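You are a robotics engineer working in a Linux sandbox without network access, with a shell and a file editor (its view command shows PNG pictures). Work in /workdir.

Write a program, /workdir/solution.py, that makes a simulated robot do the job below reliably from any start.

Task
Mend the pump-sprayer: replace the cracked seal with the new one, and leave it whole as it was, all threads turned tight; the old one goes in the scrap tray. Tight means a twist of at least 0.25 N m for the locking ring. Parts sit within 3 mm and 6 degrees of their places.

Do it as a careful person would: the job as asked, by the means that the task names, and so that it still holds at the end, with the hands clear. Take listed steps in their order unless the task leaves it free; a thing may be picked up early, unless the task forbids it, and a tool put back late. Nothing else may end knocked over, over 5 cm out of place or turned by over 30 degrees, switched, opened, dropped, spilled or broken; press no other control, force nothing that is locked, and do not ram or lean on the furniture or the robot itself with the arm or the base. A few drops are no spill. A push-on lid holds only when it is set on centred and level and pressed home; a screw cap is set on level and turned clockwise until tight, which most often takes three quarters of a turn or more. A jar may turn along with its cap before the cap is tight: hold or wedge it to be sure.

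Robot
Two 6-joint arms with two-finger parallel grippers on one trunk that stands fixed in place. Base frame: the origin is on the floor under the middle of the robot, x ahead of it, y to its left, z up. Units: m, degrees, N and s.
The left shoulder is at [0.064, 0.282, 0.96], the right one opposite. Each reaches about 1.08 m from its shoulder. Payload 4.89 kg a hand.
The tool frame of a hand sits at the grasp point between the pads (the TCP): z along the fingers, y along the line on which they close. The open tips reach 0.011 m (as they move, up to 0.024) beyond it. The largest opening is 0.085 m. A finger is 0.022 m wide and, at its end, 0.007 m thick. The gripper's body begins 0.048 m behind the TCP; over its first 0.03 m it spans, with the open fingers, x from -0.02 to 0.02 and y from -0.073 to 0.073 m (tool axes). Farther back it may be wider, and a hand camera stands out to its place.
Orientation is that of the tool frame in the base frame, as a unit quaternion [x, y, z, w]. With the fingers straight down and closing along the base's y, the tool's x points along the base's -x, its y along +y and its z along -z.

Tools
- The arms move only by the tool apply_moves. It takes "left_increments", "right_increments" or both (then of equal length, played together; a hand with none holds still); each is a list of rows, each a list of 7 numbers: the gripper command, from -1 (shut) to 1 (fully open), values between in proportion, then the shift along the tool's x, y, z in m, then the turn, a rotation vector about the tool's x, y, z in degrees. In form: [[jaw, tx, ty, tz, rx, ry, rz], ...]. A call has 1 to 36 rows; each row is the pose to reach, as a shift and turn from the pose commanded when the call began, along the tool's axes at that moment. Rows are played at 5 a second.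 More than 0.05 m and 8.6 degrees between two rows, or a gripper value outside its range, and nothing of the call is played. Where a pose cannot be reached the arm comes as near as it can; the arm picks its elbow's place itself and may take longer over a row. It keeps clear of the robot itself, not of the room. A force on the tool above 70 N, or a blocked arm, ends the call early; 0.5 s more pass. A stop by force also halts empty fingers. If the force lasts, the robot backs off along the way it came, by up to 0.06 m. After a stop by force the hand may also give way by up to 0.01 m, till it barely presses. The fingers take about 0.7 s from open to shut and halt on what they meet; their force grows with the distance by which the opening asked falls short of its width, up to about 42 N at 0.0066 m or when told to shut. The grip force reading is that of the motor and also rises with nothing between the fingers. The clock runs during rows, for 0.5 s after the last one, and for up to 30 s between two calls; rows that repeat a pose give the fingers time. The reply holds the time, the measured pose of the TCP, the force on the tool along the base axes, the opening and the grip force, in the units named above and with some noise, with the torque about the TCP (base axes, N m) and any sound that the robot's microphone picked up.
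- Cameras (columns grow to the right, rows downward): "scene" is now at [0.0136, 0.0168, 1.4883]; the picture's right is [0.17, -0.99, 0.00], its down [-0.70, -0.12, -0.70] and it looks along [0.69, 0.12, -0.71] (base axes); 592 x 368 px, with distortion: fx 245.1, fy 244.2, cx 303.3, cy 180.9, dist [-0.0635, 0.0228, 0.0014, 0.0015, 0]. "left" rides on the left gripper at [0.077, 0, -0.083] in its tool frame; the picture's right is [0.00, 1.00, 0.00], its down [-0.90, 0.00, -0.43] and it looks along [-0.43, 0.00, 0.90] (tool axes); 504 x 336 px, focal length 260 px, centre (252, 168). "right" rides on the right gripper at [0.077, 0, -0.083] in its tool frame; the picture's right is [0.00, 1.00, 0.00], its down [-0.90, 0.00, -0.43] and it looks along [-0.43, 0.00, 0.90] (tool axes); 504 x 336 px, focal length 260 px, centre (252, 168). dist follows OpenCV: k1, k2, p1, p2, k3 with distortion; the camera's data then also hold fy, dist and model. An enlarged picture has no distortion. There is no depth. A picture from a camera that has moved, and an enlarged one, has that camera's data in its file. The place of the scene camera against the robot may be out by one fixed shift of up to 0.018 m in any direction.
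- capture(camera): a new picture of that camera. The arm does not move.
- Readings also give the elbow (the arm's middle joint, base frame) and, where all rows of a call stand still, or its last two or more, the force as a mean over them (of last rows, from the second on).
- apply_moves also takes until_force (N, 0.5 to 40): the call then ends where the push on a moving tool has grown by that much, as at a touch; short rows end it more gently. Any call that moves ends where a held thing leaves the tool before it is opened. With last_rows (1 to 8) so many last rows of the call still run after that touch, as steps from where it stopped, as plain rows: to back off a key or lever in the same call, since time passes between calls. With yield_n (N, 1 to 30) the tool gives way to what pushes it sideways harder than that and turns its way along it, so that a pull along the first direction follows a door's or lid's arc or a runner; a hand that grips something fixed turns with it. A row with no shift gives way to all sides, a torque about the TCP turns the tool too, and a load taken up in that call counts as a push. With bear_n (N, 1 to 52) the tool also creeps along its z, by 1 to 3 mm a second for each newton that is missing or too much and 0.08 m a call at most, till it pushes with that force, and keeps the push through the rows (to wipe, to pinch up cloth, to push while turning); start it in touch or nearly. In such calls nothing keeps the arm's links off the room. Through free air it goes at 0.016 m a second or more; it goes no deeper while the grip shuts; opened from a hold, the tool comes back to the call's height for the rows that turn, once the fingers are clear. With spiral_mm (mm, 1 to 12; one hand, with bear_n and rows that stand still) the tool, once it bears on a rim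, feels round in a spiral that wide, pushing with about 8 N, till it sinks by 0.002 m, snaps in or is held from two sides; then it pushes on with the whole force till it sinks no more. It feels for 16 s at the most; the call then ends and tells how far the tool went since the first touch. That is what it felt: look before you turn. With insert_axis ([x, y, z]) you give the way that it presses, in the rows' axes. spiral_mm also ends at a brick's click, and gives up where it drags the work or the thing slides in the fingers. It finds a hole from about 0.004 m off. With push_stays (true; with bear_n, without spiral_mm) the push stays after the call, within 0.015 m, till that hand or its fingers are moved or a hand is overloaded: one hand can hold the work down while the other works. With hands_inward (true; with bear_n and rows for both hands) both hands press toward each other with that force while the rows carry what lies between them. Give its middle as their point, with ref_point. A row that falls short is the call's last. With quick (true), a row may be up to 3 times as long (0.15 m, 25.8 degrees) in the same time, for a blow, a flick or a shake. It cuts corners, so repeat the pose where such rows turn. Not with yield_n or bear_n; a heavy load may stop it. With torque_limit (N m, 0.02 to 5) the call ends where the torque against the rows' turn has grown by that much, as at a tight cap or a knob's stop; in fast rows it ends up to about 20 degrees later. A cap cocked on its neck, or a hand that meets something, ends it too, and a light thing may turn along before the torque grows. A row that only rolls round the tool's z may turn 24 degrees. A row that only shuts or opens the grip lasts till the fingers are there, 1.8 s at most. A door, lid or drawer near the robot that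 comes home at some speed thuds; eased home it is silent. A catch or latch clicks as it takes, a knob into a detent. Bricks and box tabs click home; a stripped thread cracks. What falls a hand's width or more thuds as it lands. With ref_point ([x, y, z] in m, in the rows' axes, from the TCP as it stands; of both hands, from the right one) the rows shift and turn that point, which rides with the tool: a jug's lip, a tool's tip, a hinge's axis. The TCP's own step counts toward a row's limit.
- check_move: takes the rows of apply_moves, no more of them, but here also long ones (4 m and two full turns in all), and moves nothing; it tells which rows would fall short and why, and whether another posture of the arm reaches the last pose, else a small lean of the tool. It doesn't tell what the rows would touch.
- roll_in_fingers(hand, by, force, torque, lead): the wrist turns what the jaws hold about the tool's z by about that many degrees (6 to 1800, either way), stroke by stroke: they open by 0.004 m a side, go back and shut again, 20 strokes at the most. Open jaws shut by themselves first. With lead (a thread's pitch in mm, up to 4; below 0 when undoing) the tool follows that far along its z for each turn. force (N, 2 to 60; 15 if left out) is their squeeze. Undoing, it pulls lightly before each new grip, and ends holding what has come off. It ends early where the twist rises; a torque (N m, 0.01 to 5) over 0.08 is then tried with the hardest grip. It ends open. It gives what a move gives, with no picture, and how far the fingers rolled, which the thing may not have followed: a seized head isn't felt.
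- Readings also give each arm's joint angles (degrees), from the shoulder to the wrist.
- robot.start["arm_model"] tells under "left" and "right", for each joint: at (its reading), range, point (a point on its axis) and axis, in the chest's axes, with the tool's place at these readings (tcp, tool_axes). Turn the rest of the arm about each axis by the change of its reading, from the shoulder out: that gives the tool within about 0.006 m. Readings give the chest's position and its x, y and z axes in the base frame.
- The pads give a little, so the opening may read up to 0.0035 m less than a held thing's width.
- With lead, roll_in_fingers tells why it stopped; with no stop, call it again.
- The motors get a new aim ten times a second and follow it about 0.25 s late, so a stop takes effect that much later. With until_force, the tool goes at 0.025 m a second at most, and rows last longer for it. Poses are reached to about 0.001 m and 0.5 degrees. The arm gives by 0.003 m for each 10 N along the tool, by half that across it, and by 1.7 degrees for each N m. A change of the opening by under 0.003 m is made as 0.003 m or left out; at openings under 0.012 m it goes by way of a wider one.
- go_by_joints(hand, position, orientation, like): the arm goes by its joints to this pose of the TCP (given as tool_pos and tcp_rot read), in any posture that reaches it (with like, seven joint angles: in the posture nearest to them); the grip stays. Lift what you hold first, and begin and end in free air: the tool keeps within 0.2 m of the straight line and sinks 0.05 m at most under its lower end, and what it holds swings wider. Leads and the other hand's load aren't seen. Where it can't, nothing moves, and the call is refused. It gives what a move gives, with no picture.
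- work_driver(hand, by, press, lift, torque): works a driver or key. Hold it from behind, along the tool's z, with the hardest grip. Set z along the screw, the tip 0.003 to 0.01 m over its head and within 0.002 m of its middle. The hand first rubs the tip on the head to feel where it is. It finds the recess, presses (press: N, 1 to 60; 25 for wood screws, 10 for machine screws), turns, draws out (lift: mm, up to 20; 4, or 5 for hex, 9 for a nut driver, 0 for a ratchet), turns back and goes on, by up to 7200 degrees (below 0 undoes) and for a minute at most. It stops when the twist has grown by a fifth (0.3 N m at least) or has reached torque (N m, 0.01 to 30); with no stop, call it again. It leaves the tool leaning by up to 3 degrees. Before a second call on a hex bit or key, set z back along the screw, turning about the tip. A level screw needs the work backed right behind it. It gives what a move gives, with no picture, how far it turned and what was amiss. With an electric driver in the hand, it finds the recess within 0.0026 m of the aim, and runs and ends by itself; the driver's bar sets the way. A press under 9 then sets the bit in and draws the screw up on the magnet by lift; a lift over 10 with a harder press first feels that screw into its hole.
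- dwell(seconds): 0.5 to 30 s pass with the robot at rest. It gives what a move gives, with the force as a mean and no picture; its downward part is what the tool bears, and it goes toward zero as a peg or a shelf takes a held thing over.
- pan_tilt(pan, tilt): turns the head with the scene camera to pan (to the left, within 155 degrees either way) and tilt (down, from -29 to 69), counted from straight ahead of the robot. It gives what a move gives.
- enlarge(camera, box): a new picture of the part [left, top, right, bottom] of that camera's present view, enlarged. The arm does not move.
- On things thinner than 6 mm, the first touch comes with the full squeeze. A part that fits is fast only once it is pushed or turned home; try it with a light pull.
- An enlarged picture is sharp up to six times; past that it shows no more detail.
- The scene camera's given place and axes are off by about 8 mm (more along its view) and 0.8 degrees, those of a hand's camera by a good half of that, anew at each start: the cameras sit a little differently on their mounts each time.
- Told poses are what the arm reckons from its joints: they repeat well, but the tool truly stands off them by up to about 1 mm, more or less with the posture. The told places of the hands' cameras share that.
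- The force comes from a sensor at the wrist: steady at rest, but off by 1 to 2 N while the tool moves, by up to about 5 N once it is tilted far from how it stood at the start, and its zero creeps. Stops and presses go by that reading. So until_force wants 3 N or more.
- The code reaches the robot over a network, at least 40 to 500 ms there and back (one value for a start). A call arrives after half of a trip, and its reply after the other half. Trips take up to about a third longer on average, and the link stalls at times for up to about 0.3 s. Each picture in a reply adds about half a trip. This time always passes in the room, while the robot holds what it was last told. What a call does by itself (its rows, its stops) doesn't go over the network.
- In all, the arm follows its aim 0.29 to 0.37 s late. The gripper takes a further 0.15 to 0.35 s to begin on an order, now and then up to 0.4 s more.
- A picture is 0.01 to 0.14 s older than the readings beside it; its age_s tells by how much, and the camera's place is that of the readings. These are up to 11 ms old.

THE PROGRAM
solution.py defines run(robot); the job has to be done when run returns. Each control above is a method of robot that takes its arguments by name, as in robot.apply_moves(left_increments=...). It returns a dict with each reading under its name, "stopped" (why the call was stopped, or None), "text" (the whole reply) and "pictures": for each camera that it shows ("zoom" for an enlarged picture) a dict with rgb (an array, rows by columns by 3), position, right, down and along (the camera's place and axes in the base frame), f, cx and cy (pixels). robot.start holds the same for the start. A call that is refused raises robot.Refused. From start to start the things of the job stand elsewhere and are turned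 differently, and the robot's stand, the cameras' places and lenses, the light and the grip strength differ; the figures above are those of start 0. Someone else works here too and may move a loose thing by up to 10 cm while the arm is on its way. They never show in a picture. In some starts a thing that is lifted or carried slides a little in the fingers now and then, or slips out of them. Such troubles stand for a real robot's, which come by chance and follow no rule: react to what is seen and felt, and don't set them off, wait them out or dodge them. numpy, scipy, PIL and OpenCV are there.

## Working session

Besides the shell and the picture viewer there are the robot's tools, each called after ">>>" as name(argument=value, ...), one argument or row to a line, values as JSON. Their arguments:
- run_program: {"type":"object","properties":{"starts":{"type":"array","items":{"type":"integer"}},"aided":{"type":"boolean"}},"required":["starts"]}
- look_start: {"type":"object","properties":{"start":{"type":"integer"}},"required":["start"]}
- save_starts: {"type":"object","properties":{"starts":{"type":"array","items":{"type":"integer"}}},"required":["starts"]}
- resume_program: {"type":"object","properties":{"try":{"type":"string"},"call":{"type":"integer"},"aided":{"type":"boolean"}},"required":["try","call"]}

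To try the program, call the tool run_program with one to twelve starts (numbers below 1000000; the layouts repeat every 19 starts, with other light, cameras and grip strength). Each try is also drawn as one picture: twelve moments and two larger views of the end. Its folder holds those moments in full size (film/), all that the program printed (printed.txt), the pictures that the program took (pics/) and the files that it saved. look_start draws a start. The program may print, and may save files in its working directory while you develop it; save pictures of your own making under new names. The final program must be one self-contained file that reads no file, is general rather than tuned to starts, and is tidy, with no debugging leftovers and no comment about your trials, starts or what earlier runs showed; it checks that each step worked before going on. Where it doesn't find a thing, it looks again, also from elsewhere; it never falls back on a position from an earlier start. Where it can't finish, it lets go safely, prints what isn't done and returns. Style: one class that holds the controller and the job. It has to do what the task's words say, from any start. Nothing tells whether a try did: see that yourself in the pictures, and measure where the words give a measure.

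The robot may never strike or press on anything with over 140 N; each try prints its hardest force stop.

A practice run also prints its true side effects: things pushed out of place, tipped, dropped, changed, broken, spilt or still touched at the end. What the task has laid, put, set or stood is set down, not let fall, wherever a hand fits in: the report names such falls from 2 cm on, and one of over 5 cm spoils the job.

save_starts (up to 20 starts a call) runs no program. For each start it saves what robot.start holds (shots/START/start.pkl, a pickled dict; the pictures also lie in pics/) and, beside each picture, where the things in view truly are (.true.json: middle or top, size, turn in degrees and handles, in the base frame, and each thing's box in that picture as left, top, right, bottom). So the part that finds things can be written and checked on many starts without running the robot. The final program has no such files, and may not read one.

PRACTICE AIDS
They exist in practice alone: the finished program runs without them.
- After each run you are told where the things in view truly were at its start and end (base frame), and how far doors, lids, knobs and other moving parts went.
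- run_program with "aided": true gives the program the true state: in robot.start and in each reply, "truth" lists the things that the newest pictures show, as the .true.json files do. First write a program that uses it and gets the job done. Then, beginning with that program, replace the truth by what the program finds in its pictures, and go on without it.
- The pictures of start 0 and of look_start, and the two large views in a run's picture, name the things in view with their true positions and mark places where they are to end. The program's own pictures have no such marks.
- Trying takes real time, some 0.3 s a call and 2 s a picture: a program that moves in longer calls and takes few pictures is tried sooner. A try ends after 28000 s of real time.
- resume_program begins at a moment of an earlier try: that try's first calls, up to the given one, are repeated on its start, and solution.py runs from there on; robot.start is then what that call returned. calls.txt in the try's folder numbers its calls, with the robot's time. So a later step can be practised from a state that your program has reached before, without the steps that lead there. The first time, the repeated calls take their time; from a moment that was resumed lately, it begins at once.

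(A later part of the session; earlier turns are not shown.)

```bash
cd /workdir && cat src/f_job.py | head -420
```

```text
    # ------------------------------------------------------------------ looking

    def spot_knob(self):
        """The scene camera's place and, judged by its size, that of the plunger's knob: a yellow patch
        over a green one."""
        for pan, tilt in ((None, None), (0, 50), (-35, 45), (35, 45), (0, 25)):
            if pan is not None:
                self.robot.pan_tilt(pan=pan, tilt=tilt)
            masks = self.colour_masks('scene', self.robot.capture(camera='scene')['pictures']['scene'])[1]
            patches = cv2.connectedComponentsWithStats(masks['yellow'].astype(np.uint8))[2][1:]
            sizes = [min(area, masks['green'][y + h:y + h + w, max(x - w // 2, 0):x + w + w // 2].sum())
                     for x, y, w, h, area in patches]
            if max(sizes, default=0) < 25:
                continue
            x, y, w, h, _ = patches[np.argmax(sizes)]
            size = np.array(masks['yellow'].shape[::-1])
            corner = np.clip((x + w / 2, y + h / 2) - size / 12, 0, size * 5 / 6)
            zoom = self.robot.enlarge(camera='scene', box=[int(v) for v in (*corner, *corner + size / 6)])
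            zoom = zoom['pictures']['zoom']
            labels = ndimage.label(self.colour_masks('scene', zoom)[1]['yellow'])[0]
            rows, columns = np.nonzero(labels == np.argmax(np.bincount(labels.ravel(), minlength=2)[1:]) + 1)
            if len(rows) < 200:
                continue
            rays = (zoom['along'] + np.outer(columns - zoom['cx'], zoom['right']) / zoom['f']
                    + np.outer(rows - zoom['cy'], zoom['down']) / zoom['f'])
            rays /= np.linalg.norm(rays, axis=1, keepdims=True)
            distance = GRIPS['plunger'].width / np.ptp(rays @ heading(bearing(rays.mean(0)) + 90))
            if 0.3 < distance < 1.3:
                return zoom['position'], zoom['position'] + rays.mean(0) * distance
        raise RuntimeError('the sprayer is nowhere to be seen')

    def tour(self, hand, target):
        """Take pictures of a place on the counter from one high viewpoint after another."""
        if not self.steadying:
            self.park(OTHER[hand])
        if not self.held(hand):
            self.openings[hand] = 0.085
        toward = (target - ARM_BASES[hand]) * (1, 1, 0)
        distance, azimuth = min(np.linalg.norm(toward), 0.62), bearing(toward)
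        for back, height, turn, tilt in ((0, 0.36, 0, 0), (0, 0.36, -75, 0), (0.08, 0.36, -30, -22),
                                         (0.2, 0.32, 0, 20), (0, 0.36, 75, 0), (0.08, 0.36, 110, -15)):
            place = ARM_BASES[hand] + heading(azimuth) * max(distance - back, 0.36)
            pose = np.r_[place[:2], self.counter + height, azimuth + 180 + turn, tilt, 0]
            if self.reachable(hand, pose) and self.route(hand, pose):
                self.travel(hand, pose)
                yield self.capture(hand)

    def survey(self):
        """Calibrate the hand cameras, map the counter and find the things on it."""
        for hand in HANDS:
            self.park(hand)
        eye, knob = self.spot_knob()
        self.counter = knob[2] - KNOB
        views = {hand: [] for hand in HANDS}
        for hand in reversed(HANDS):
            for nearer in (1, 1, 0.85):
                aim = knob * (nearer, nearer, 1)
                views[hand] += self.tour(hand, aim)
                calibrated = self.calibrate(hand, views[hand], doubt=0.03)
                knob = eye + (knob - eye) * (self.counter + KNOB - eye[2]) / (knob - eye)[2]
                if calibrated and np.linalg.norm(knob - aim) < 0.12:
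                    break
            if not calibrated:
                raise RuntimeError(f'the {hand} camera cannot make out the counter')
        everything = views['left'] + views['right']
        bare = self.bare_counter(everything)
        self.room = ndimage.distance_transform_edt(ndimage.binary_dilation(bare, iterations=30)) * CELL
        self.places['tank'] = (None, frame(knob - UP * KNOB))
        self.places.update({part: ('tank', frame(UP * SEATS[part])) for part in SEATS if part != 'new seal'})
        for name, within in (('tank', 0.1), ('block', 0.55), ('tray', 0.55), ('new seal', 0.55)):
            self.places.setdefault(name, (None, frame(knob - UP)))
            if not self.detect(name, everything, self.spots(CELL, knob, within)):
                self.find(name, knob, within)
        self.chart(bare)
        self.touch_counter()
        for hand in HANDS:
            self.calibrate(hand, views[hand], doubt=0)
        for name in ('tank', 'block', 'tray', 'new seal'):
            self.measure(name, everything)

    def touch_counter(self):
        """Feel for the counter's exact height with the left fingertips."""
        tips = frame(UP * (self.fingertip(0) + 0.01), (180, 0, 0))
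        pose = self.free_place('left', tips, 0.0, self.where('block')[:3, 3])[1]
        self.openings['left'] = 0.0
        self.travel('left', pose)
        if not self.move('left', pose - upward(0.018), step=0.002, until_force=5):
            raise RuntimeError('the counter is not where the cameras put it')
        height = self.pose('left')[2] - self.fingertip(0)
        self.move('left', pose)
        if abs(height - self.counter) < 0.005:
            self.counter = height

    def root(self, name):
        """The thing at the bottom of the stack that a thing belongs to."""
        parent = self.places[name][0]
        return name if parent is None or parent in HANDS else self.root(parent)

    def top_points(self, name):
        """Points of the upper end of a thing and of what rides on it."""
        points = self.skin(self.group(name))[0]
        return points[points[:, 2] > points[:, 2].max() - 0.06]

    def look(self, hand, name):
        """Measure a thing closely from where the hand is; tell whether it is where it was thought to be."""
        root = self.root(name)
        view = self.enlarge(hand, np.vstack([self.top_points(name), self.skin([name])[0][::9]])
                            if root != 'tank' else self.top_points(root))
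        if root in CLOSE_UP:
            found = self.measure(root, [view], CLOSE_UP[root])
            if root == name:
                return found
        play = 0.002 if root in ('tank', 'block') else 0.004
        return self.measure(name, [view], (play, play, 0.003, 2, 2, 0))

    def find(self, name, near=None, within=0.16):
        """Look for a thing that isn't where it was thought to be, from more and more sides."""
        near = self.where(name)[:3, 3] if near is None else near
        for hand in HANDS:
            if hand == 'right' and self.steadying:
                self.let_go()
            views = []
            for view in self.tour(hand, near):
                views.append(view)
                if len(views) > 1 and self.recognise(name, views, near, within + 0.05 * (len(views) - 2)):
                    self.park(hand)
                    return
        raise RuntimeError(f'the {name} is nowhere to be seen')

    def recognise(self, name, views, near, within):
        """Search views for a thing, first in the places that are made for it and then on the counter."""
        before = self.places[name]
        for site in SITES.get(name, ()):
            if self.locate(site, views):
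                self.attach(name, site, self.seat(name, site))
                if self.measure(name, views, (0.003, 0.003, 0.004, 4, 4, 0), least=0.62):
                    return True
                self.places[name] = before
        return self.detect(name, views, self.spots(CELL, near, within))

    def locate(self, name, views):
        """Tell whether views show a thing on the counter, where it stood or not far from there."""
        return (self.measure(name, views, least=0.4) and (name != 'tank' or self.steadying or self.orient(views))
                or self.detect(name, views, self.spots(CELL, self.where(name)[:3, 3], 0.16)))

    def review(self):
        """After a mishap, find out what the hands still hold and where the things now stand."""
        for hand in HANDS:
            if not self.gripping(hand):
                self.drop(hand)
        views = list(self.tour('left', self.where('tank')[:3, 3]))
        self.park('left')
        for name in [name for name, (parent, _) in self.places.items() if parent is None]:
            if not (self.recognise(name, views, self.where(name)[:3, 3], 0.25) if name in SITES
                    else self.locate(name, views)):
                self.find(name)

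    # ------------------------------------------------------------------ taking and setting down

    @staticmethod
    def spun(where, offset):
        """Frames at an offset from a frame, once for every 15 degrees of turn about that frame's axis."""
        return where @ frame(np.zeros((24, 3)), np.outer(np.arange(24) * 15, UP)) @ offset

    def free_place(self, hand, offset, opening, near):
        """The nearest spot on the counter with room around it, and a pose that puts the tool at an offset from it."""
        others = cKDTree(self.skin([name for name in self.places if name not in self.held(hand)])[0][:, :2])
        spots = self.spots(0.055, every=6)
        gaps = others.query(spots[:, :2])[0]
        open_air = cKDTree(np.vstack([self.fixtures, -UP])[:, :2]).query(spots[:, :2])[0]
        cost = (np.linalg.norm((spots - near)[:, :2], axis=1) + 6 * np.maximum(0.085 - gaps, 0)
                + 6 * np.maximum(0.12 - open_air, 0))
        for index in np.argsort(cost):
            if gaps[index] > 0.05 and self.reachable(hand, np.r_[spots[index, :2], self.counter + 0.2, 180, 0, 0]):
                pose = self.choose(hand, self.spun(frame(spots[index]), offset), opening, UP * 0.15)
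                if pose is not None:
                    return frame(spots[index]), pose
        raise RuntimeError('there is no free place on the counter')

    def headroom(self, name, point):
        """How far a thing, with what rides on it, stands up over a point."""
        points = self.skin(self.group(name))[0] - point
        return points[np.hypot(*points[:, :2].T) < 0.03, 2].max(initial=0)

    def hover(self, name, grip):
        """How far a hand has to rise from its grip on a part to be clear of it."""
        return max(0.045, self.headroom(name, grip) + 0.033)

    def hold(self, name):
        """How a thing is gripped; the tank by its ring or, while that is off, by its neck."""
        return GRIPS['neck' if name == 'tank' and self.places['ring'][0] != 'tank' else name]

    def waist(self, name):
        """Frame of a part at the height where it is gripped. No part is lower than what it stands on."""
        site, where = self.places[name][0], self.where(name).copy()
        where[2, 3] = max(where[2, 3], self.seat(name, site)[2, 3] if site else self.counter)
        return levelled(where @ frame(UP * self.hold(name).height))

    def grasp_pose(self, hand, name, rate=None):
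        """The best pose for gripping a part and the rise to hover over it, or None. `rate` adds a cost
        for each of an array of tool frames."""
        hold, waist = self.hold(name), self.waist(name)
        ways = list(itertools.product((0, 10, -10, 18, -18), sorted({hold.aside, -hold.aside})))
        tools = np.vstack([self.spun(waist, tool_frame((0, 0, 0, 0, tilt, 0)) @ frame((0, aside, -hold.depth)))
                           for tilt, aside in ways])
        lean = np.repeat([abs(tilt) for tilt, _ in ways], len(tools) // len(ways))
        rise = self.hover(name, tools[0, :3, 3])
        pose = self.choose(hand, tools, hold.opening, UP * rise, [name] if name != 'tank' else ['ring'],
                           lean / 6 + (rate(tools) if rate else 0))
        return pose if pose is None else (pose, upward(rise))

    def grasp(self, hand, name, rate=None):
        """Hover over a part, measure it, come down round it and grip it."""
        hold = self.hold(name)
        for _ in range(5):
            self.openings[hand] = hold.opening
            plan = self.grasp_pose(hand, name, rate)
            if plan is None:
                raise RuntimeError(f'the {hand} hand cannot get at the {name}')
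            self.travel(hand, plan[0] + plan[1])
            if not self.look(hand, name):
                self.find(name)
                continue
            pose, rise = self.grasp_pose(hand, name, rate) or (np.zeros(6), 0)
            if np.abs(pose - plan[0])[:3].max() > 0.015 or np.abs(pose - plan[0])[3:].max() > 8:
                continue
            self.move(hand, pose + rise)
            centre = self.waist(name)[:3, 3]
            if (not self.move(hand, pose, step=0.005, until_force=7) and self.look(hand, name)
                    and np.linalg.norm(aside := self.waist(name)[:3, 3] - centre) < 0.005):
                self.move(hand, pose + np.r_[aside[:2], 0, 0, 0, 0])
                if abs(self.grip(hand, hold.squeeze) - hold.width) < 0.004 and self.gripping(hand):
                    self.attach(name, hand, self.waist(name) @ frame(-UP * hold.height))
                    return
                self.grip(hand, hold.opening)
            self.move(hand, self.pose(hand) + rise)
        raise RuntimeError(f'the {name} could not be gripped')

    def release(self, hand, name, site):
        """Open the fingers and rise clear of a part that now rests on a site."""
        self.attach(name, site)
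        self.grip(hand, self.hold(name).opening)
        pose = self.pose(hand)
        if self.hold(name).aside:
            self.strip(hand, name)
        self.move(hand, pose + upward(self.hover(name, pose[:3])), step=0.02)

    def strip(self, hand, name):
        """A seal may stay wedged on the finger in its bore: push that finger down through it, and
        see that the seal stays behind."""
        pose = self.pose(hand)
        for force in (15, 20, 25):
            self.move(hand, pose - upward(0.009), step=0.002, until_force=force)
            self.move(hand, pose + upward(0.016), step=0.004)
            if self.look(hand, name) and self.where(name)[2, 3] < pose[2] - 0.021:
                return

    def take(self, name):
        """Lift a part clear of what it stands in; returns the hand that holds it."""
        site = self.places[name][0]
        if site == 'tank':
            self.steady()
        hand = 'left'
        if self.grasp_pose(hand, name) is None and site != 'tank':
            self.let_go()
            self.park(hand)
            hand = 'right'
        if (name, site) == ('ring', 'tank'):
            self.unscrew()
        else:
            self.grasp(hand, name)
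        pose, foot = self.pose(hand), self.where(name)[:3, 3]
        rise = max(0.03, (self.headroom(site, foot) if site else 0) + 0.012)
        if not (self.draw_barrel(rise) if (name, site) == ('barrel', 'tank') else self.lift(hand, UP * rise)):
            self.lower(hand, name, pose, foot[2] + 0.004)
            self.release(hand, name, site)
            raise RuntimeError(f'the {name} does not come free')
        self.check_load(hand, name)
        return hand

    def lift(self, hand, shift):
        """Raise a part slowly; returns whether nothing held it back."""
        return not self.move(hand, self.pose(hand) + np.r_[shift, 0, 0, 0], step=0.004, until_force=15)

    def draw_barrel(self, rise):
        """Draw the barrel out through the very middle of the seal, which comes up with it if the two
        rub. Returns whether it came out alone."""
        seal = next(name for name in ('old seal', 'new seal') if self.places[name][0] == 'tank')
        start, aside = self.pose('left')[2], np.zeros(3)
        for height in (0.03, 0.045, 0.06, rise):
            if not self.lift('left', aside + UP * (start + height - self.pose('left')[2])):
                return False
            view = self.enlarge('left', self.skin([seal, 'barrel'])[0])
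            if not self.measure(seal, [view], (0.002, 0.002, 0.001, 1, 1, 0)):
                return False
            lifted = SEATS['barrel'] - SEATS[seal] + self.pose('left')[2] - start
            centred = levelled(self.where(seal)) @ frame(UP * lifted)
            self.attach('barrel', 'left', centred)
            self.fit('barrel', [view], (0.001, 0.001, 0, 0.3, 0, 0), self.where('left'))
            aside = ((centred - self.where('barrel'))[:3, 3] * (1, 1, 0)).clip(-0.0015, 0.0015)
        return True

    def drop(self, hand, site=None):
        """Note that a hand no longer holds its load."""
        for name in [name for name, (parent, _) in self.places.items() if parent == hand]:
            self.attach(name, site)

    def seat(self, name, site):
        """Frame of a part that sits in its place on a site."""
        foot = levelled(self.where(site)).copy()
        foot[2, 3] = self.counter
        offset = {'tank': UP * SEATS[name], 'tray': UP * 0.004}.get(site)
        return foot @ frame((HOLES[name][0], 0, 0.005) if site == 'block' else offset)

    def placing(self, hand, name, site):
        """Where a held part is to rest, the hand's pose for that, and the rise to hover over it."""
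        opening, in_hand = GRIPS[name].opening, np.linalg.inv(self.places[name][1])
        if site is None:
            return *self.free_place(hand, in_hand, opening, self.where('tank')[:3, 3]), upward(0.03)
        seat = self.seat(name, site)
        rise = UP * max(0.03, self.headroom(site, seat[:3, 3]) + 0.012)
        pose = self.choose(hand, self.spun(seat, in_hand), opening, rise, ['tank'] if name == 'new seal' else [])
        if pose is None:
            raise RuntimeError(f'the {hand} hand has no room to set the {name} down')
        return seat, pose, np.r_[rise, 0, 0, 0]

    def check_load(self, hand, name):
        """Make sure that a part is still in the hand, and measure how it lies there."""
        if not self.gripping(hand):
            self.drop(hand)
            raise RuntimeError(f'the {name} is no longer in the hand')
        self.measure_held(name, self.enlarge(hand, self.skin([name])[0]))

    def lower(self, hand, name, pose, height):
        """Lower a part and tell whether it comes to rest at its height. Where it catches above that,
        feel round for the way in."""
        for _ in range(4):
            touched = self.move(hand, np.r_[self.pose(hand)[:2], pose[2] - 0.007, pose[3:]], step=0.004, until_force=6)
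            caught = self.where(name)[2, 3]
            if caught < height:
                return touched
            self.send(hand, frame(np.zeros((3, 3))), bear_n=5, spiral_mm=3,
                      insert_axis=(-self.where(hand)[2, :3]).tolist())
            if self.where(name)[2, 3] > caught - 0.0015:
                break
            self.move(hand, self.pose(hand) + upward(0.002))
        return False

    def set_down(self, hand, name, site):
        """Carry a part over its place, measure both, and lower it till it rests there."""
        slack = 0.003 + THREAD if (name, site) == ('ring', 'tank') else 0.004
        for _ in range(5):
            seat, planned, rise = self.placing(hand, name, site)
            peek = planned + rise - np.r_[heading(planned[3]) * 0.025, 0, 0, 0]
            self.travel(hand, peek if site and self.route(hand, peek) else planned + rise)
            if site:
                mouth = apply(seat, circle(0.03, rise[2] - 0.018, 8))
                view = self.enlarge(hand, mouth if site == 'tank' else np.vstack([mouth, self.skin([site])[0]]))
                if not self.measure(site, [view], CLOSE_UP[site]):
                    self.find(site)
                    continue
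            self.check_load(hand, name)
            seat, pose, rise = self.placing(hand, name, site)
            if np.abs(pose - planned)[:3].max() > 0.012 or np.abs(pose - planned)[3:].max() > 8:
                continue
            self.move(hand, pose + rise)
            if self.lower(hand, name, pose, seat[2, 3] + slack):
                self.release(hand, name, site)
                return
            self.move(hand, pose + rise, step=0.01)
        raise RuntimeError(f'the {name} does not go into its place')

    def misfit(self, name, site):
        """How far a part is from its place on a site: sideways and upward in m, and its lean in degrees."""
        offset = np.linalg.inv(self.seat(name, site)) @ self.where(name)
        return np.hypot(*offset[:2, 3]), offset[2, 3], np.degrees(np.arccos(min(offset[2, 2], 1)))

    def sits(self, hand, name, site):
        """Look at a part that has been set down and tell whether it sits as it should."""
        if not self.look(hand, name):
            return False
        if site is None:
            return True
        aside, above, lean = self.misfit(name, site)
        if site == 'tank':
            return aside < 0.003 and abs(above) < 0.003 and lean < 5
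        return aside < 0.03 and above < 0.012

    def transfer(self, name, site):
        """Bring a part to its place on a site, or with no site to a free spot, and check it there."""
        for attempt in range(6):
            try:
                if attempt:
                    self.review()
                    self.make_room()
                if name == 'ring':
                    self.steady()
                hand = self.places[name][0]
                hand = hand if hand in HANDS else self.take(name)
                if name == 'old seal':
                    self.let_go()
                self.set_down(hand, name, site)
                if (name, site) == ('new seal', 'tank'):
                    self.press_seal(hand)
                if (name, site) == ('ring', 'tank'):
                    self.screw_on()
                if self.sits(hand, name, site):
                    if hand == 'right':
                        self.park(hand)
                    return
                trouble = f'the {name} does not sit right'
            except RuntimeError as error:
                trouble = str(error)
            print(f'Trying again: {trouble}.')
        raise RuntimeError(trouble)

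    def press_seal(self, hand):
        """Push the new seal home with the fingertips on its rim."""
        if not self.look(hand, 'new seal'):
            raise RuntimeError('the new seal is not on the neck')
```

```bash
cd /workdir && cat src/f_job.py | tail -n +421; cat mock.py; cat tmp/m1.py
```

```text
        self.grip(hand, 0.03)
        pose = np.r_[self.seat('new seal', 'tank')[:3, 3] + UP * (0.014 + self.fingertip(0.03)), self.pose(hand)[3], 0, 0]
        self.move(hand, pose + upward(0.012))
        self.move(hand, pose - upward(0.012), step=0.002, until_force=15)
        self.move(hand, pose + upward(0.04), step=0.02)
        self.grip(hand, GRIPS['new seal'].opening)

    # ------------------------------------------------------------------ the tank and its ring

    def handle_poses(self):
        """The right hand's pose on the tank's handle, and the one from which it goes there."""
        tool = self.where('tank') @ tool_frame(HANDLE_GRIP)
        return self.as_pose('right', np.array([tool, tool @ frame(-UP * 0.07)]))

    def steady(self):
        """Hold the tank by its handle with the right hand."""
        for _ in range(4):
            if self.steadying:
                return
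            self.make_room()
            self.openings['right'] = 0.06
            before = self.handle_poses()[1]
            self.travel('right', before)
            if not self.measure('tank', [self.capture('right')], (0.0015, 0.0015, 0.001, 0, 0, 1), least=0.33):
                self.find('tank')
                continue
            grip, ready = self.handle_poses()
            if np.linalg.norm((ready - before)[:3]) > 0.02:
                continue
            self.move('right', ready)
            if not self.move('right', grip, step=0.005, until_force=7):
                self.steadying = 0.012 < self.grip('right', 0.0) < 0.024
            if not self.steadying:
                self.grip('right', 0.06)
                self.move('right', ready, step=0.02)
        if not self.steadying:
            raise RuntimeError("the tank's handle could not be gripped")

    def let_go(self):
        """Take the right hand off the tank's handle and out of the way."""
        if self.steadying:
            self.steadying = False
            self.grip('right', 0.06)
            self.move('right', self.as_pose('right', self.where('right') @ frame(-UP * 0.07)), step=0.02)
            self.park('right')

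    def screw(self, degrees, step, **limits):
        """Roll the left hand along the ring's thread, anticlockwise from above for positive degrees.
        Returns whether the twist stopped it."""
        calls = int(abs(degrees) / step / 33) + 1
        angles = np.linspace(0, -degrees / calls, int(abs(degrees) / calls / step) + 2)[1:]
        angles = np.r_[angles, angles[-1], angles[-1]]
        for _ in range(calls):
            stopped = self.send('left', frame(np.outer(angles / 360 * PITCH, UP), np.outer(angles, UP)), **limits)
            if stopped and 'asked' not in stopped:
                raise RuntimeError(f'the left hand was stopped: {stopped}')
            if stopped:
                return True
        return False

    def grasp_ring(self, twist):
        """Grip the ring on the tank upright, with the wrist wound up to about this angle."""
        def rate(tools):
            poses = self.as_pose('left', tools)
            wound = poses[:, 3] - self.wrist('left', tools)[1]
            upright = -tools[:, :3, 2] @ self.where('ring')[:3, 2] > 0.997
            return np.where(upright, np.abs(wound - twist), np.inf)
        self.grasp('left', 'ring', rate)

    def unscrew(self):
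        """Turn the ring to the end of its thread; it is left in the left hand."""
        for stroke in range(3):
            if stroke:
                self.release('left', 'ring', 'tank')
            self.grasp_ring(-135)
            if self.screw(THREAD / PITCH * 120 + 38, 6, torque_limit=2):
                self.release('left', 'ring', 'tank')
                raise RuntimeError('the ring does not turn')

    def screw_on(self):
        """Turn the ring down its thread, stroke by stroke, till the twist shows that it is tight."""
        self.steady()
        for _ in range(6):
            self.grasp_ring(135)
            end, zero, twist = self.pose('left')[3] - 260, self.read('left', 'ft_torque')[2], 0
            while twist < TIGHT and self.pose('left')[3] > end + 3:
                if self.screw(end - self.pose('left')[3], 3, torque_limit=0.15):
                    for step in range(20):
                        self.screw(-1.5, 2)
                        twist = self.read('left', 'ft_torque')[2] - zero
                        if twist >= TIGHT or (step > 6 and twist < 0.1):
                            break
            self.release('left', 'ring', 'tank')
            if twist >= TIGHT:
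                self.let_go()
                return
        raise RuntimeError('the ring does not tighten')

    def bystanders(self):
        """All that stands on the counter apart from the sprayer."""
        return [member for name, (parent, _) in self.places.items() if parent is None and name != 'tank'
                for member in self.group(name)]

    def tank_at(self, where, distance, angle):
        """Whether the tank stands within a distance and an angle of a frame."""
        offset = np.linalg.inv(where) @ self.where('tank')
        return np.hypot(*offset[:2, 3]) < distance and abs(bearing(offset[:3, 0])) < angle

    def suits(self, where):
        """Whether both hands can do their work on the tank when it stands at this frame."""
        before, self.places['tank'] = self.places['tank'], (None, where)
        holds = self.handle_poses()
        top = self.as_pose('left', where @ tool_frame((0, 0, 0.16, 0, 0, 0)))
        sweep = np.array([np.r_[top[:3], azimuth, 0, 0] for azimuth in
                          self.wrist('left', tool_frame(top))[1] + np.linspace(-150, 150, 13)])
        fine = (self.reachable('right', holds, 0.02).all()
                and self.reachable('left', sweep + upward(0.135), 0.012).all())
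        if fine:
            centres, radii = self.balls('right', holds, 0.06)
            aside = cKDTree(self.skin(['block'])[0][:, :2]).query(centres[..., :2])[0] - radii
            others = cKDTree(np.vstack([self.skin(self.bystanders())[0], self.fixtures]))
            swept, sizes = self.balls('left', sweep, 0.076)
            fine = (aside.min() > 0.09 and (others.query(centres)[0] - radii).min() > 0.015
                    and (others.query(swept)[0] - sizes).min() > 0.015)
        self.places['tank'] = before
        return fine

    def stands(self, near, yaw, within, gap):
        """Frames where the tank would stand on the counter, `gap` clear of the other things, sorted by
        how little they differ from a place and a yaw."""
        spots = np.vstack([near, self.spots(0.07, near, within, every=6)])
        trials = np.array([(*spot, turn) for spot in spots for turn in range(-165, 181, 15)])
        cost = np.linalg.norm(trials[:, :3] - near, axis=1) + np.abs(trials[:, 3]) / 1200
        frames = frame(trials[:, :3], np.outer(trials[:, 3] + yaw, UP))
        others = cKDTree(self.skin(self.bystanders())[0][:, :2])
        gaps = others.query(apply(frames, np.array([(0, 0, 0), (0.105, 0, 0), (-0.105, 0, 0)]))[..., :2])[0]
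        clear = (gaps - (0.055, 0.012, 0.012)).min(1) > gap
        return frames[clear][np.argsort(cost[clear])]

    def carry_cost(self, hand, goal):
        """A function that rates grips on the tank by how well they serve to carry it to a frame."""
        def rate(tools):
            start = self.as_pose(hand, tools)
            end = self.as_pose(hand, goal @ np.linalg.inv(self.where('tank')) @ tools)
            ends = np.stack([end, end + upward(0.07)])
            gaps = self.gauge(hand, self.hold('tank').opening, self.group('tank'), load=False)(end)
            fine = self.reachable(hand, ends, 0.004).all(0) & (gaps.min(1) > 0.01) & (np.abs(end - start)[:, 3] < 181)
            return np.where(fine, 0, np.inf)
        return rate

    def carrier(self, goal):
        """The hand that can carry the tank straight to a frame, if there is one."""
        start = self.where('tank')
        body = apply(np.linalg.inv(start), self.skin(['tank'])[0][::7])
        shares = np.linspace(0, 1, 20)[:, None]
        way = frame(start[:3, 3] + shares * (goal - start)[:3, 3] + UP * CARRY,
                    (bearing(start[:3, 0]) + shares * wrap(bearing(goal[:3, 0]) - bearing(start[:3, 0]))) * UP)
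        others = np.vstack([self.skin([name for name in self.bystanders() if name != 'new seal'])[0], self.fixtures])
        if cKDTree(others).query(apply(way, body), distance_upper_bound=0.01)[0].min() < 0.01:
            return None
        return next((hand for hand in reversed(HANDS)
                     if not self.held(hand) and self.grasp_pose(hand, 'tank', self.carry_cost(hand, goal))), None)

    def shift_tank(self, goals):
        """Carry the tank, just over the counter, to the first of these frames that a hand can bring it to."""
        hand, goal = next(((hand, goal) for goal in goals if (hand := self.carrier(goal))), (None, None))
        if hand is None:
            raise RuntimeError('there is no place to carry the sprayer to')
        self.park(OTHER[hand])
        self.grasp(hand, 'tank', self.carry_cost(hand, goal))
        end, lift = self.as_pose(hand, goal @ np.linalg.inv(self.places['tank'][1])), upward(CARRY)
        try:
            self.move(hand, self.pose(hand) + lift, step=0.005)
            self.move(hand, end + lift, step=0.015)
        finally:
            self.move(hand, self.pose(hand) - lift * 1.3, step=0.003, until_force=6)
            self.release(hand, 'tank', None)
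        if not self.measure('tank', [self.capture(hand)]):
            self.find('tank')

    def bring_tank(self, content, goals):
        """Move the tank, to the frames that `goals` yields, till `content` is with where it stands."""
        for _ in range(4):
            if content():
                return
            try:
                self.shift_tank(goals())
            except RuntimeError as trouble:
                print(f'Trying again: {trouble}.')
                self.find('tank')
        if not content():
            raise RuntimeError('the sprayer could not be moved')

    def make_room(self):
        """Have the tank stand where both hands can work on it and the other things are free."""
        def stands(within, gap):
            where = self.where('tank')
            return self.stands(np.r_[where[:2, 3], self.counter], bearing(where[:3, 0]), within, gap)

        def content():
            return (self.steadying or self.tank_at(self.stand, 0.015, 10)
                    or any(self.tank_at(where, 0.001, 1) and self.suits(where) for where in stands(0, 0.04)[:1]))

        def roomy(where):
            return all(self.suits(where @ frame(shift, UP * turn)) for shift, turn in
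                       (((0, 0, 0), 0), ((0.006, 0.006, 0), 4), ((-0.006, -0.006, 0), -4)))
        self.bring_tank(content, lambda: filter(roomy, stands(0.35, 0.055)))
        self.stand = self.where('tank')

    def put_back(self, home):
        """Stand the tank where it was found, or as near to that as there is room."""
        self.bring_tank(lambda: self.tank_at(home, 0.025, 17),
                        lambda: self.stands(home[:3, 3], bearing(home[:3, 0]), 0.1, 0.004))

    # ------------------------------------------------------------------ the job

    def seal_at_tank(self):
        """Whether the new seal lies so close to the tank that the two may be caught in each other."""
        return np.linalg.norm((self.where('new seal') - self.where('tank'))[:2, 3]) < 0.082

    def mend(self):
        """Do the job; if that fails, let go safely and say what is left."""
        steps = [('plunger', 'block'), ('ring', None), ('barrel', 'block'), ('old seal', 'tray'),
                 ('new seal', 'tank'), ('barrel', 'tank'), ('ring', 'tank'), ('plunger', 'tank')]
        try:
            self.survey()
            found = self.where('tank')
            home = frame((*found[:2, 3], self.counter), UP * bearing(found[:3, 0]))
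            wedged = self.seal_at_tank()
            self.make_room()
            if wedged:
                self.review()
                if self.seal_at_tank():
                    self.attach('new seal', 'tank')
                    self.put_back(home)
                    raise RuntimeError("the new seal is stuck in the tank's wall, so the sprayer is left unopened")
            while steps:
                self.transfer(*steps[0])
                steps.pop(0)
            self.put_back(home)
            print('The sprayer has its new seal and is whole again; the old seal is in the tray.')
        except (RuntimeError, self.robot.Refused) as trouble:
            undone = [f'{name} to the {site or "counter"}' for name, site in steps] or ['sprayer back to its place']
            print(f'Stopped: {trouble}. Not done: {", ".join(undone)}.')
        self.withdraw()

    def withdraw(self):
        """Set down whatever is held and take both hands away."""
        for hand in HANDS:
            try:
                for name in self.held(hand)[:1]:
                    self.set_down(hand, name, None)
                if hand == 'right':
                    self.let_go()
                self.park(hand)
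            except (RuntimeError, self.robot.Refused) as trouble:
                print(f'The {hand} hand could not be taken away: {trouble}.')


def run(robot):
    SprayerMender(robot).mend()
"""Kinematic mock: replays planning from a saved state, to find planning faults without the simulator."""
import sys, pickle, glob, time, traceback, numpy as np
from scipy.spatial.transform import Rotation
import final as F
from final import *
np.set_printoptions(precision=1, suppress=True, linewidth=220)
class R:
    class Refused(Exception): pass
class Mock(SprayerMender):
    def __init__(s,st,verbose=False):
        s.robot=R(); s.shapes={n:s.turned_shape(n) for n in SECTIONS}; s.shapes.update({n:s.box_shape(n) for n in BOXES})
        x,y=np.meshgrid(np.arange(0.1,1.2,CELL),np.arange(-0.7,0.7,CELL),indexing='ij'); s.cells=np.dstack([x,y,0*x])
        s.stand=np.eye(4); s.__dict__.update(st); s.room=s.room.astype(float); s.v=verbose
        s.P=st.get('poses') or {'left':np.array([.5,.2,1.25,180,0,0.]),'right':np.array([.36,-.42,1.3,180,0,0.])}
        s.W=dict(s.openings); s.tz=0; s.turned=0; s.log=[]
    def say(s,*a):
        s.log.append(' '.join(map(str,a)))
        if s.v: print(*a)
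    def pose(s,h): return s.P[h].copy()
    def read(s,h,n):
        if n=='gripper_width': return s.W[h]
        if n=='ft_torque': return np.array([0,0,s.tz])
        return np.zeros(3)
    def survey(s): pass
    def enlarge(s,*a): return None
    def send(s,*a,**k): s.say("SEND",k)
    def capture(s,*a): return None
    def measure(s,*a,**k): return True
    def measure_held(s,*a): return True
    def gripping(s,h): return True
    def fit(s,*a,**k): return 1
    def review(s): pass
    def seal_at_tank(s): return False
    def move(s,h,*c,step=.04,**lim):
        poses=np.vstack(s.legs([s.P[h],*c],.02,7))
        if not s.reachable(h,poses,-.005).all(): s.say('UNREACHABLE',h,c[-1]*(1000,1000,1000,1,1,1))
        s.P[h]=np.array(c[-1],float)
        if lim.get('until_force')==6:
            s.P[h][2]+=0.006 if s.held(h)[0]!='tank' else CARRY*.3
            if s.held(h)==['ring'] and abs(s.where('ring')[2,3]-s.counter)>.1: s.P[h][2]+=.008
            return True
        return False
    def grip(s,h,w):
        s.openings[h]=w; s.W[h]=w
        if w in (0,0.038,0.040):
            s.W[h]=s.want
        return s.W[h]
    def grasp(s,h,n,*a,**k):
        s.want=s.hold(n).width; r=super().grasp(h,n,*a,**k); s.say('grasp',h,n,s.P[h]*(1000,1000,1000,1,1,1)); return r
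    def release(s,h,n,site):
        s.say('release',h,n,site,s.P[h]*(1000,1000,1000,1,1,1)); return super().release(h,n,site)
    def steady(s):
        s.want=.018; return super().steady()
    def screw(s,d,st,**k):
        if d<0:
            room=(s.where('ring')[2,3]-s.seat('ring','tank')[2,3])/PITCH*360
            if -d>room:
                s.tz+=.2 if k else .1; d=-max(room,0); s.P['left']+=(0,0,d/360*PITCH,d,0,0); return True
        s.P['left']=s.P['left']+(0,0,d/360*PITCH,d,0,0); return False
if __name__=='__main__':
    for f in sys.argv[1:]:
        t=time.time(); m=Mock(pickle.load(open(f,'rb')),len(sys.argv)==2); h=m.where('tank')
        try: m.mend()
        except Exception: print(traceback.format_exc()[-200:])
        print(f,'%.0fs'%(time.time()-t),h[:2,3]*1000,bearing(h[:3,0]).round(),[l.split()[1]+l[l.find('['):][:16] for l in m.log if 'UNRE' in l or l.startswith(('release left tank','release right tank')) or ('seal' in l and ('right' in l or not l.endswith('0. ]')))])
import sys; sys.path.insert(0,'.')
from mock import *
class M(Mock):
    def route(s,h,g):
        r=super().route(h,g)
        if r is None:
            st=s.pose(h); gaps=s.gauge(h,s.openings[h])
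            print('NOROUTE',h,st*POSE_UNITS,g*POSE_UNITS,s.held(h),s.reachable(h,np.array([st,g])),gaps(np.array([st,g])).min(1), 'right',s.pose('right')*POSE_UNITS)
        return r
m=M(pickle.load(open('runs/034_start222/state_033_make_room.pkl','rb')),True)
try: m.mend()
except Exception: pass
for n in m.places: print(n,m.where(n)[:3,3]*1000)
```

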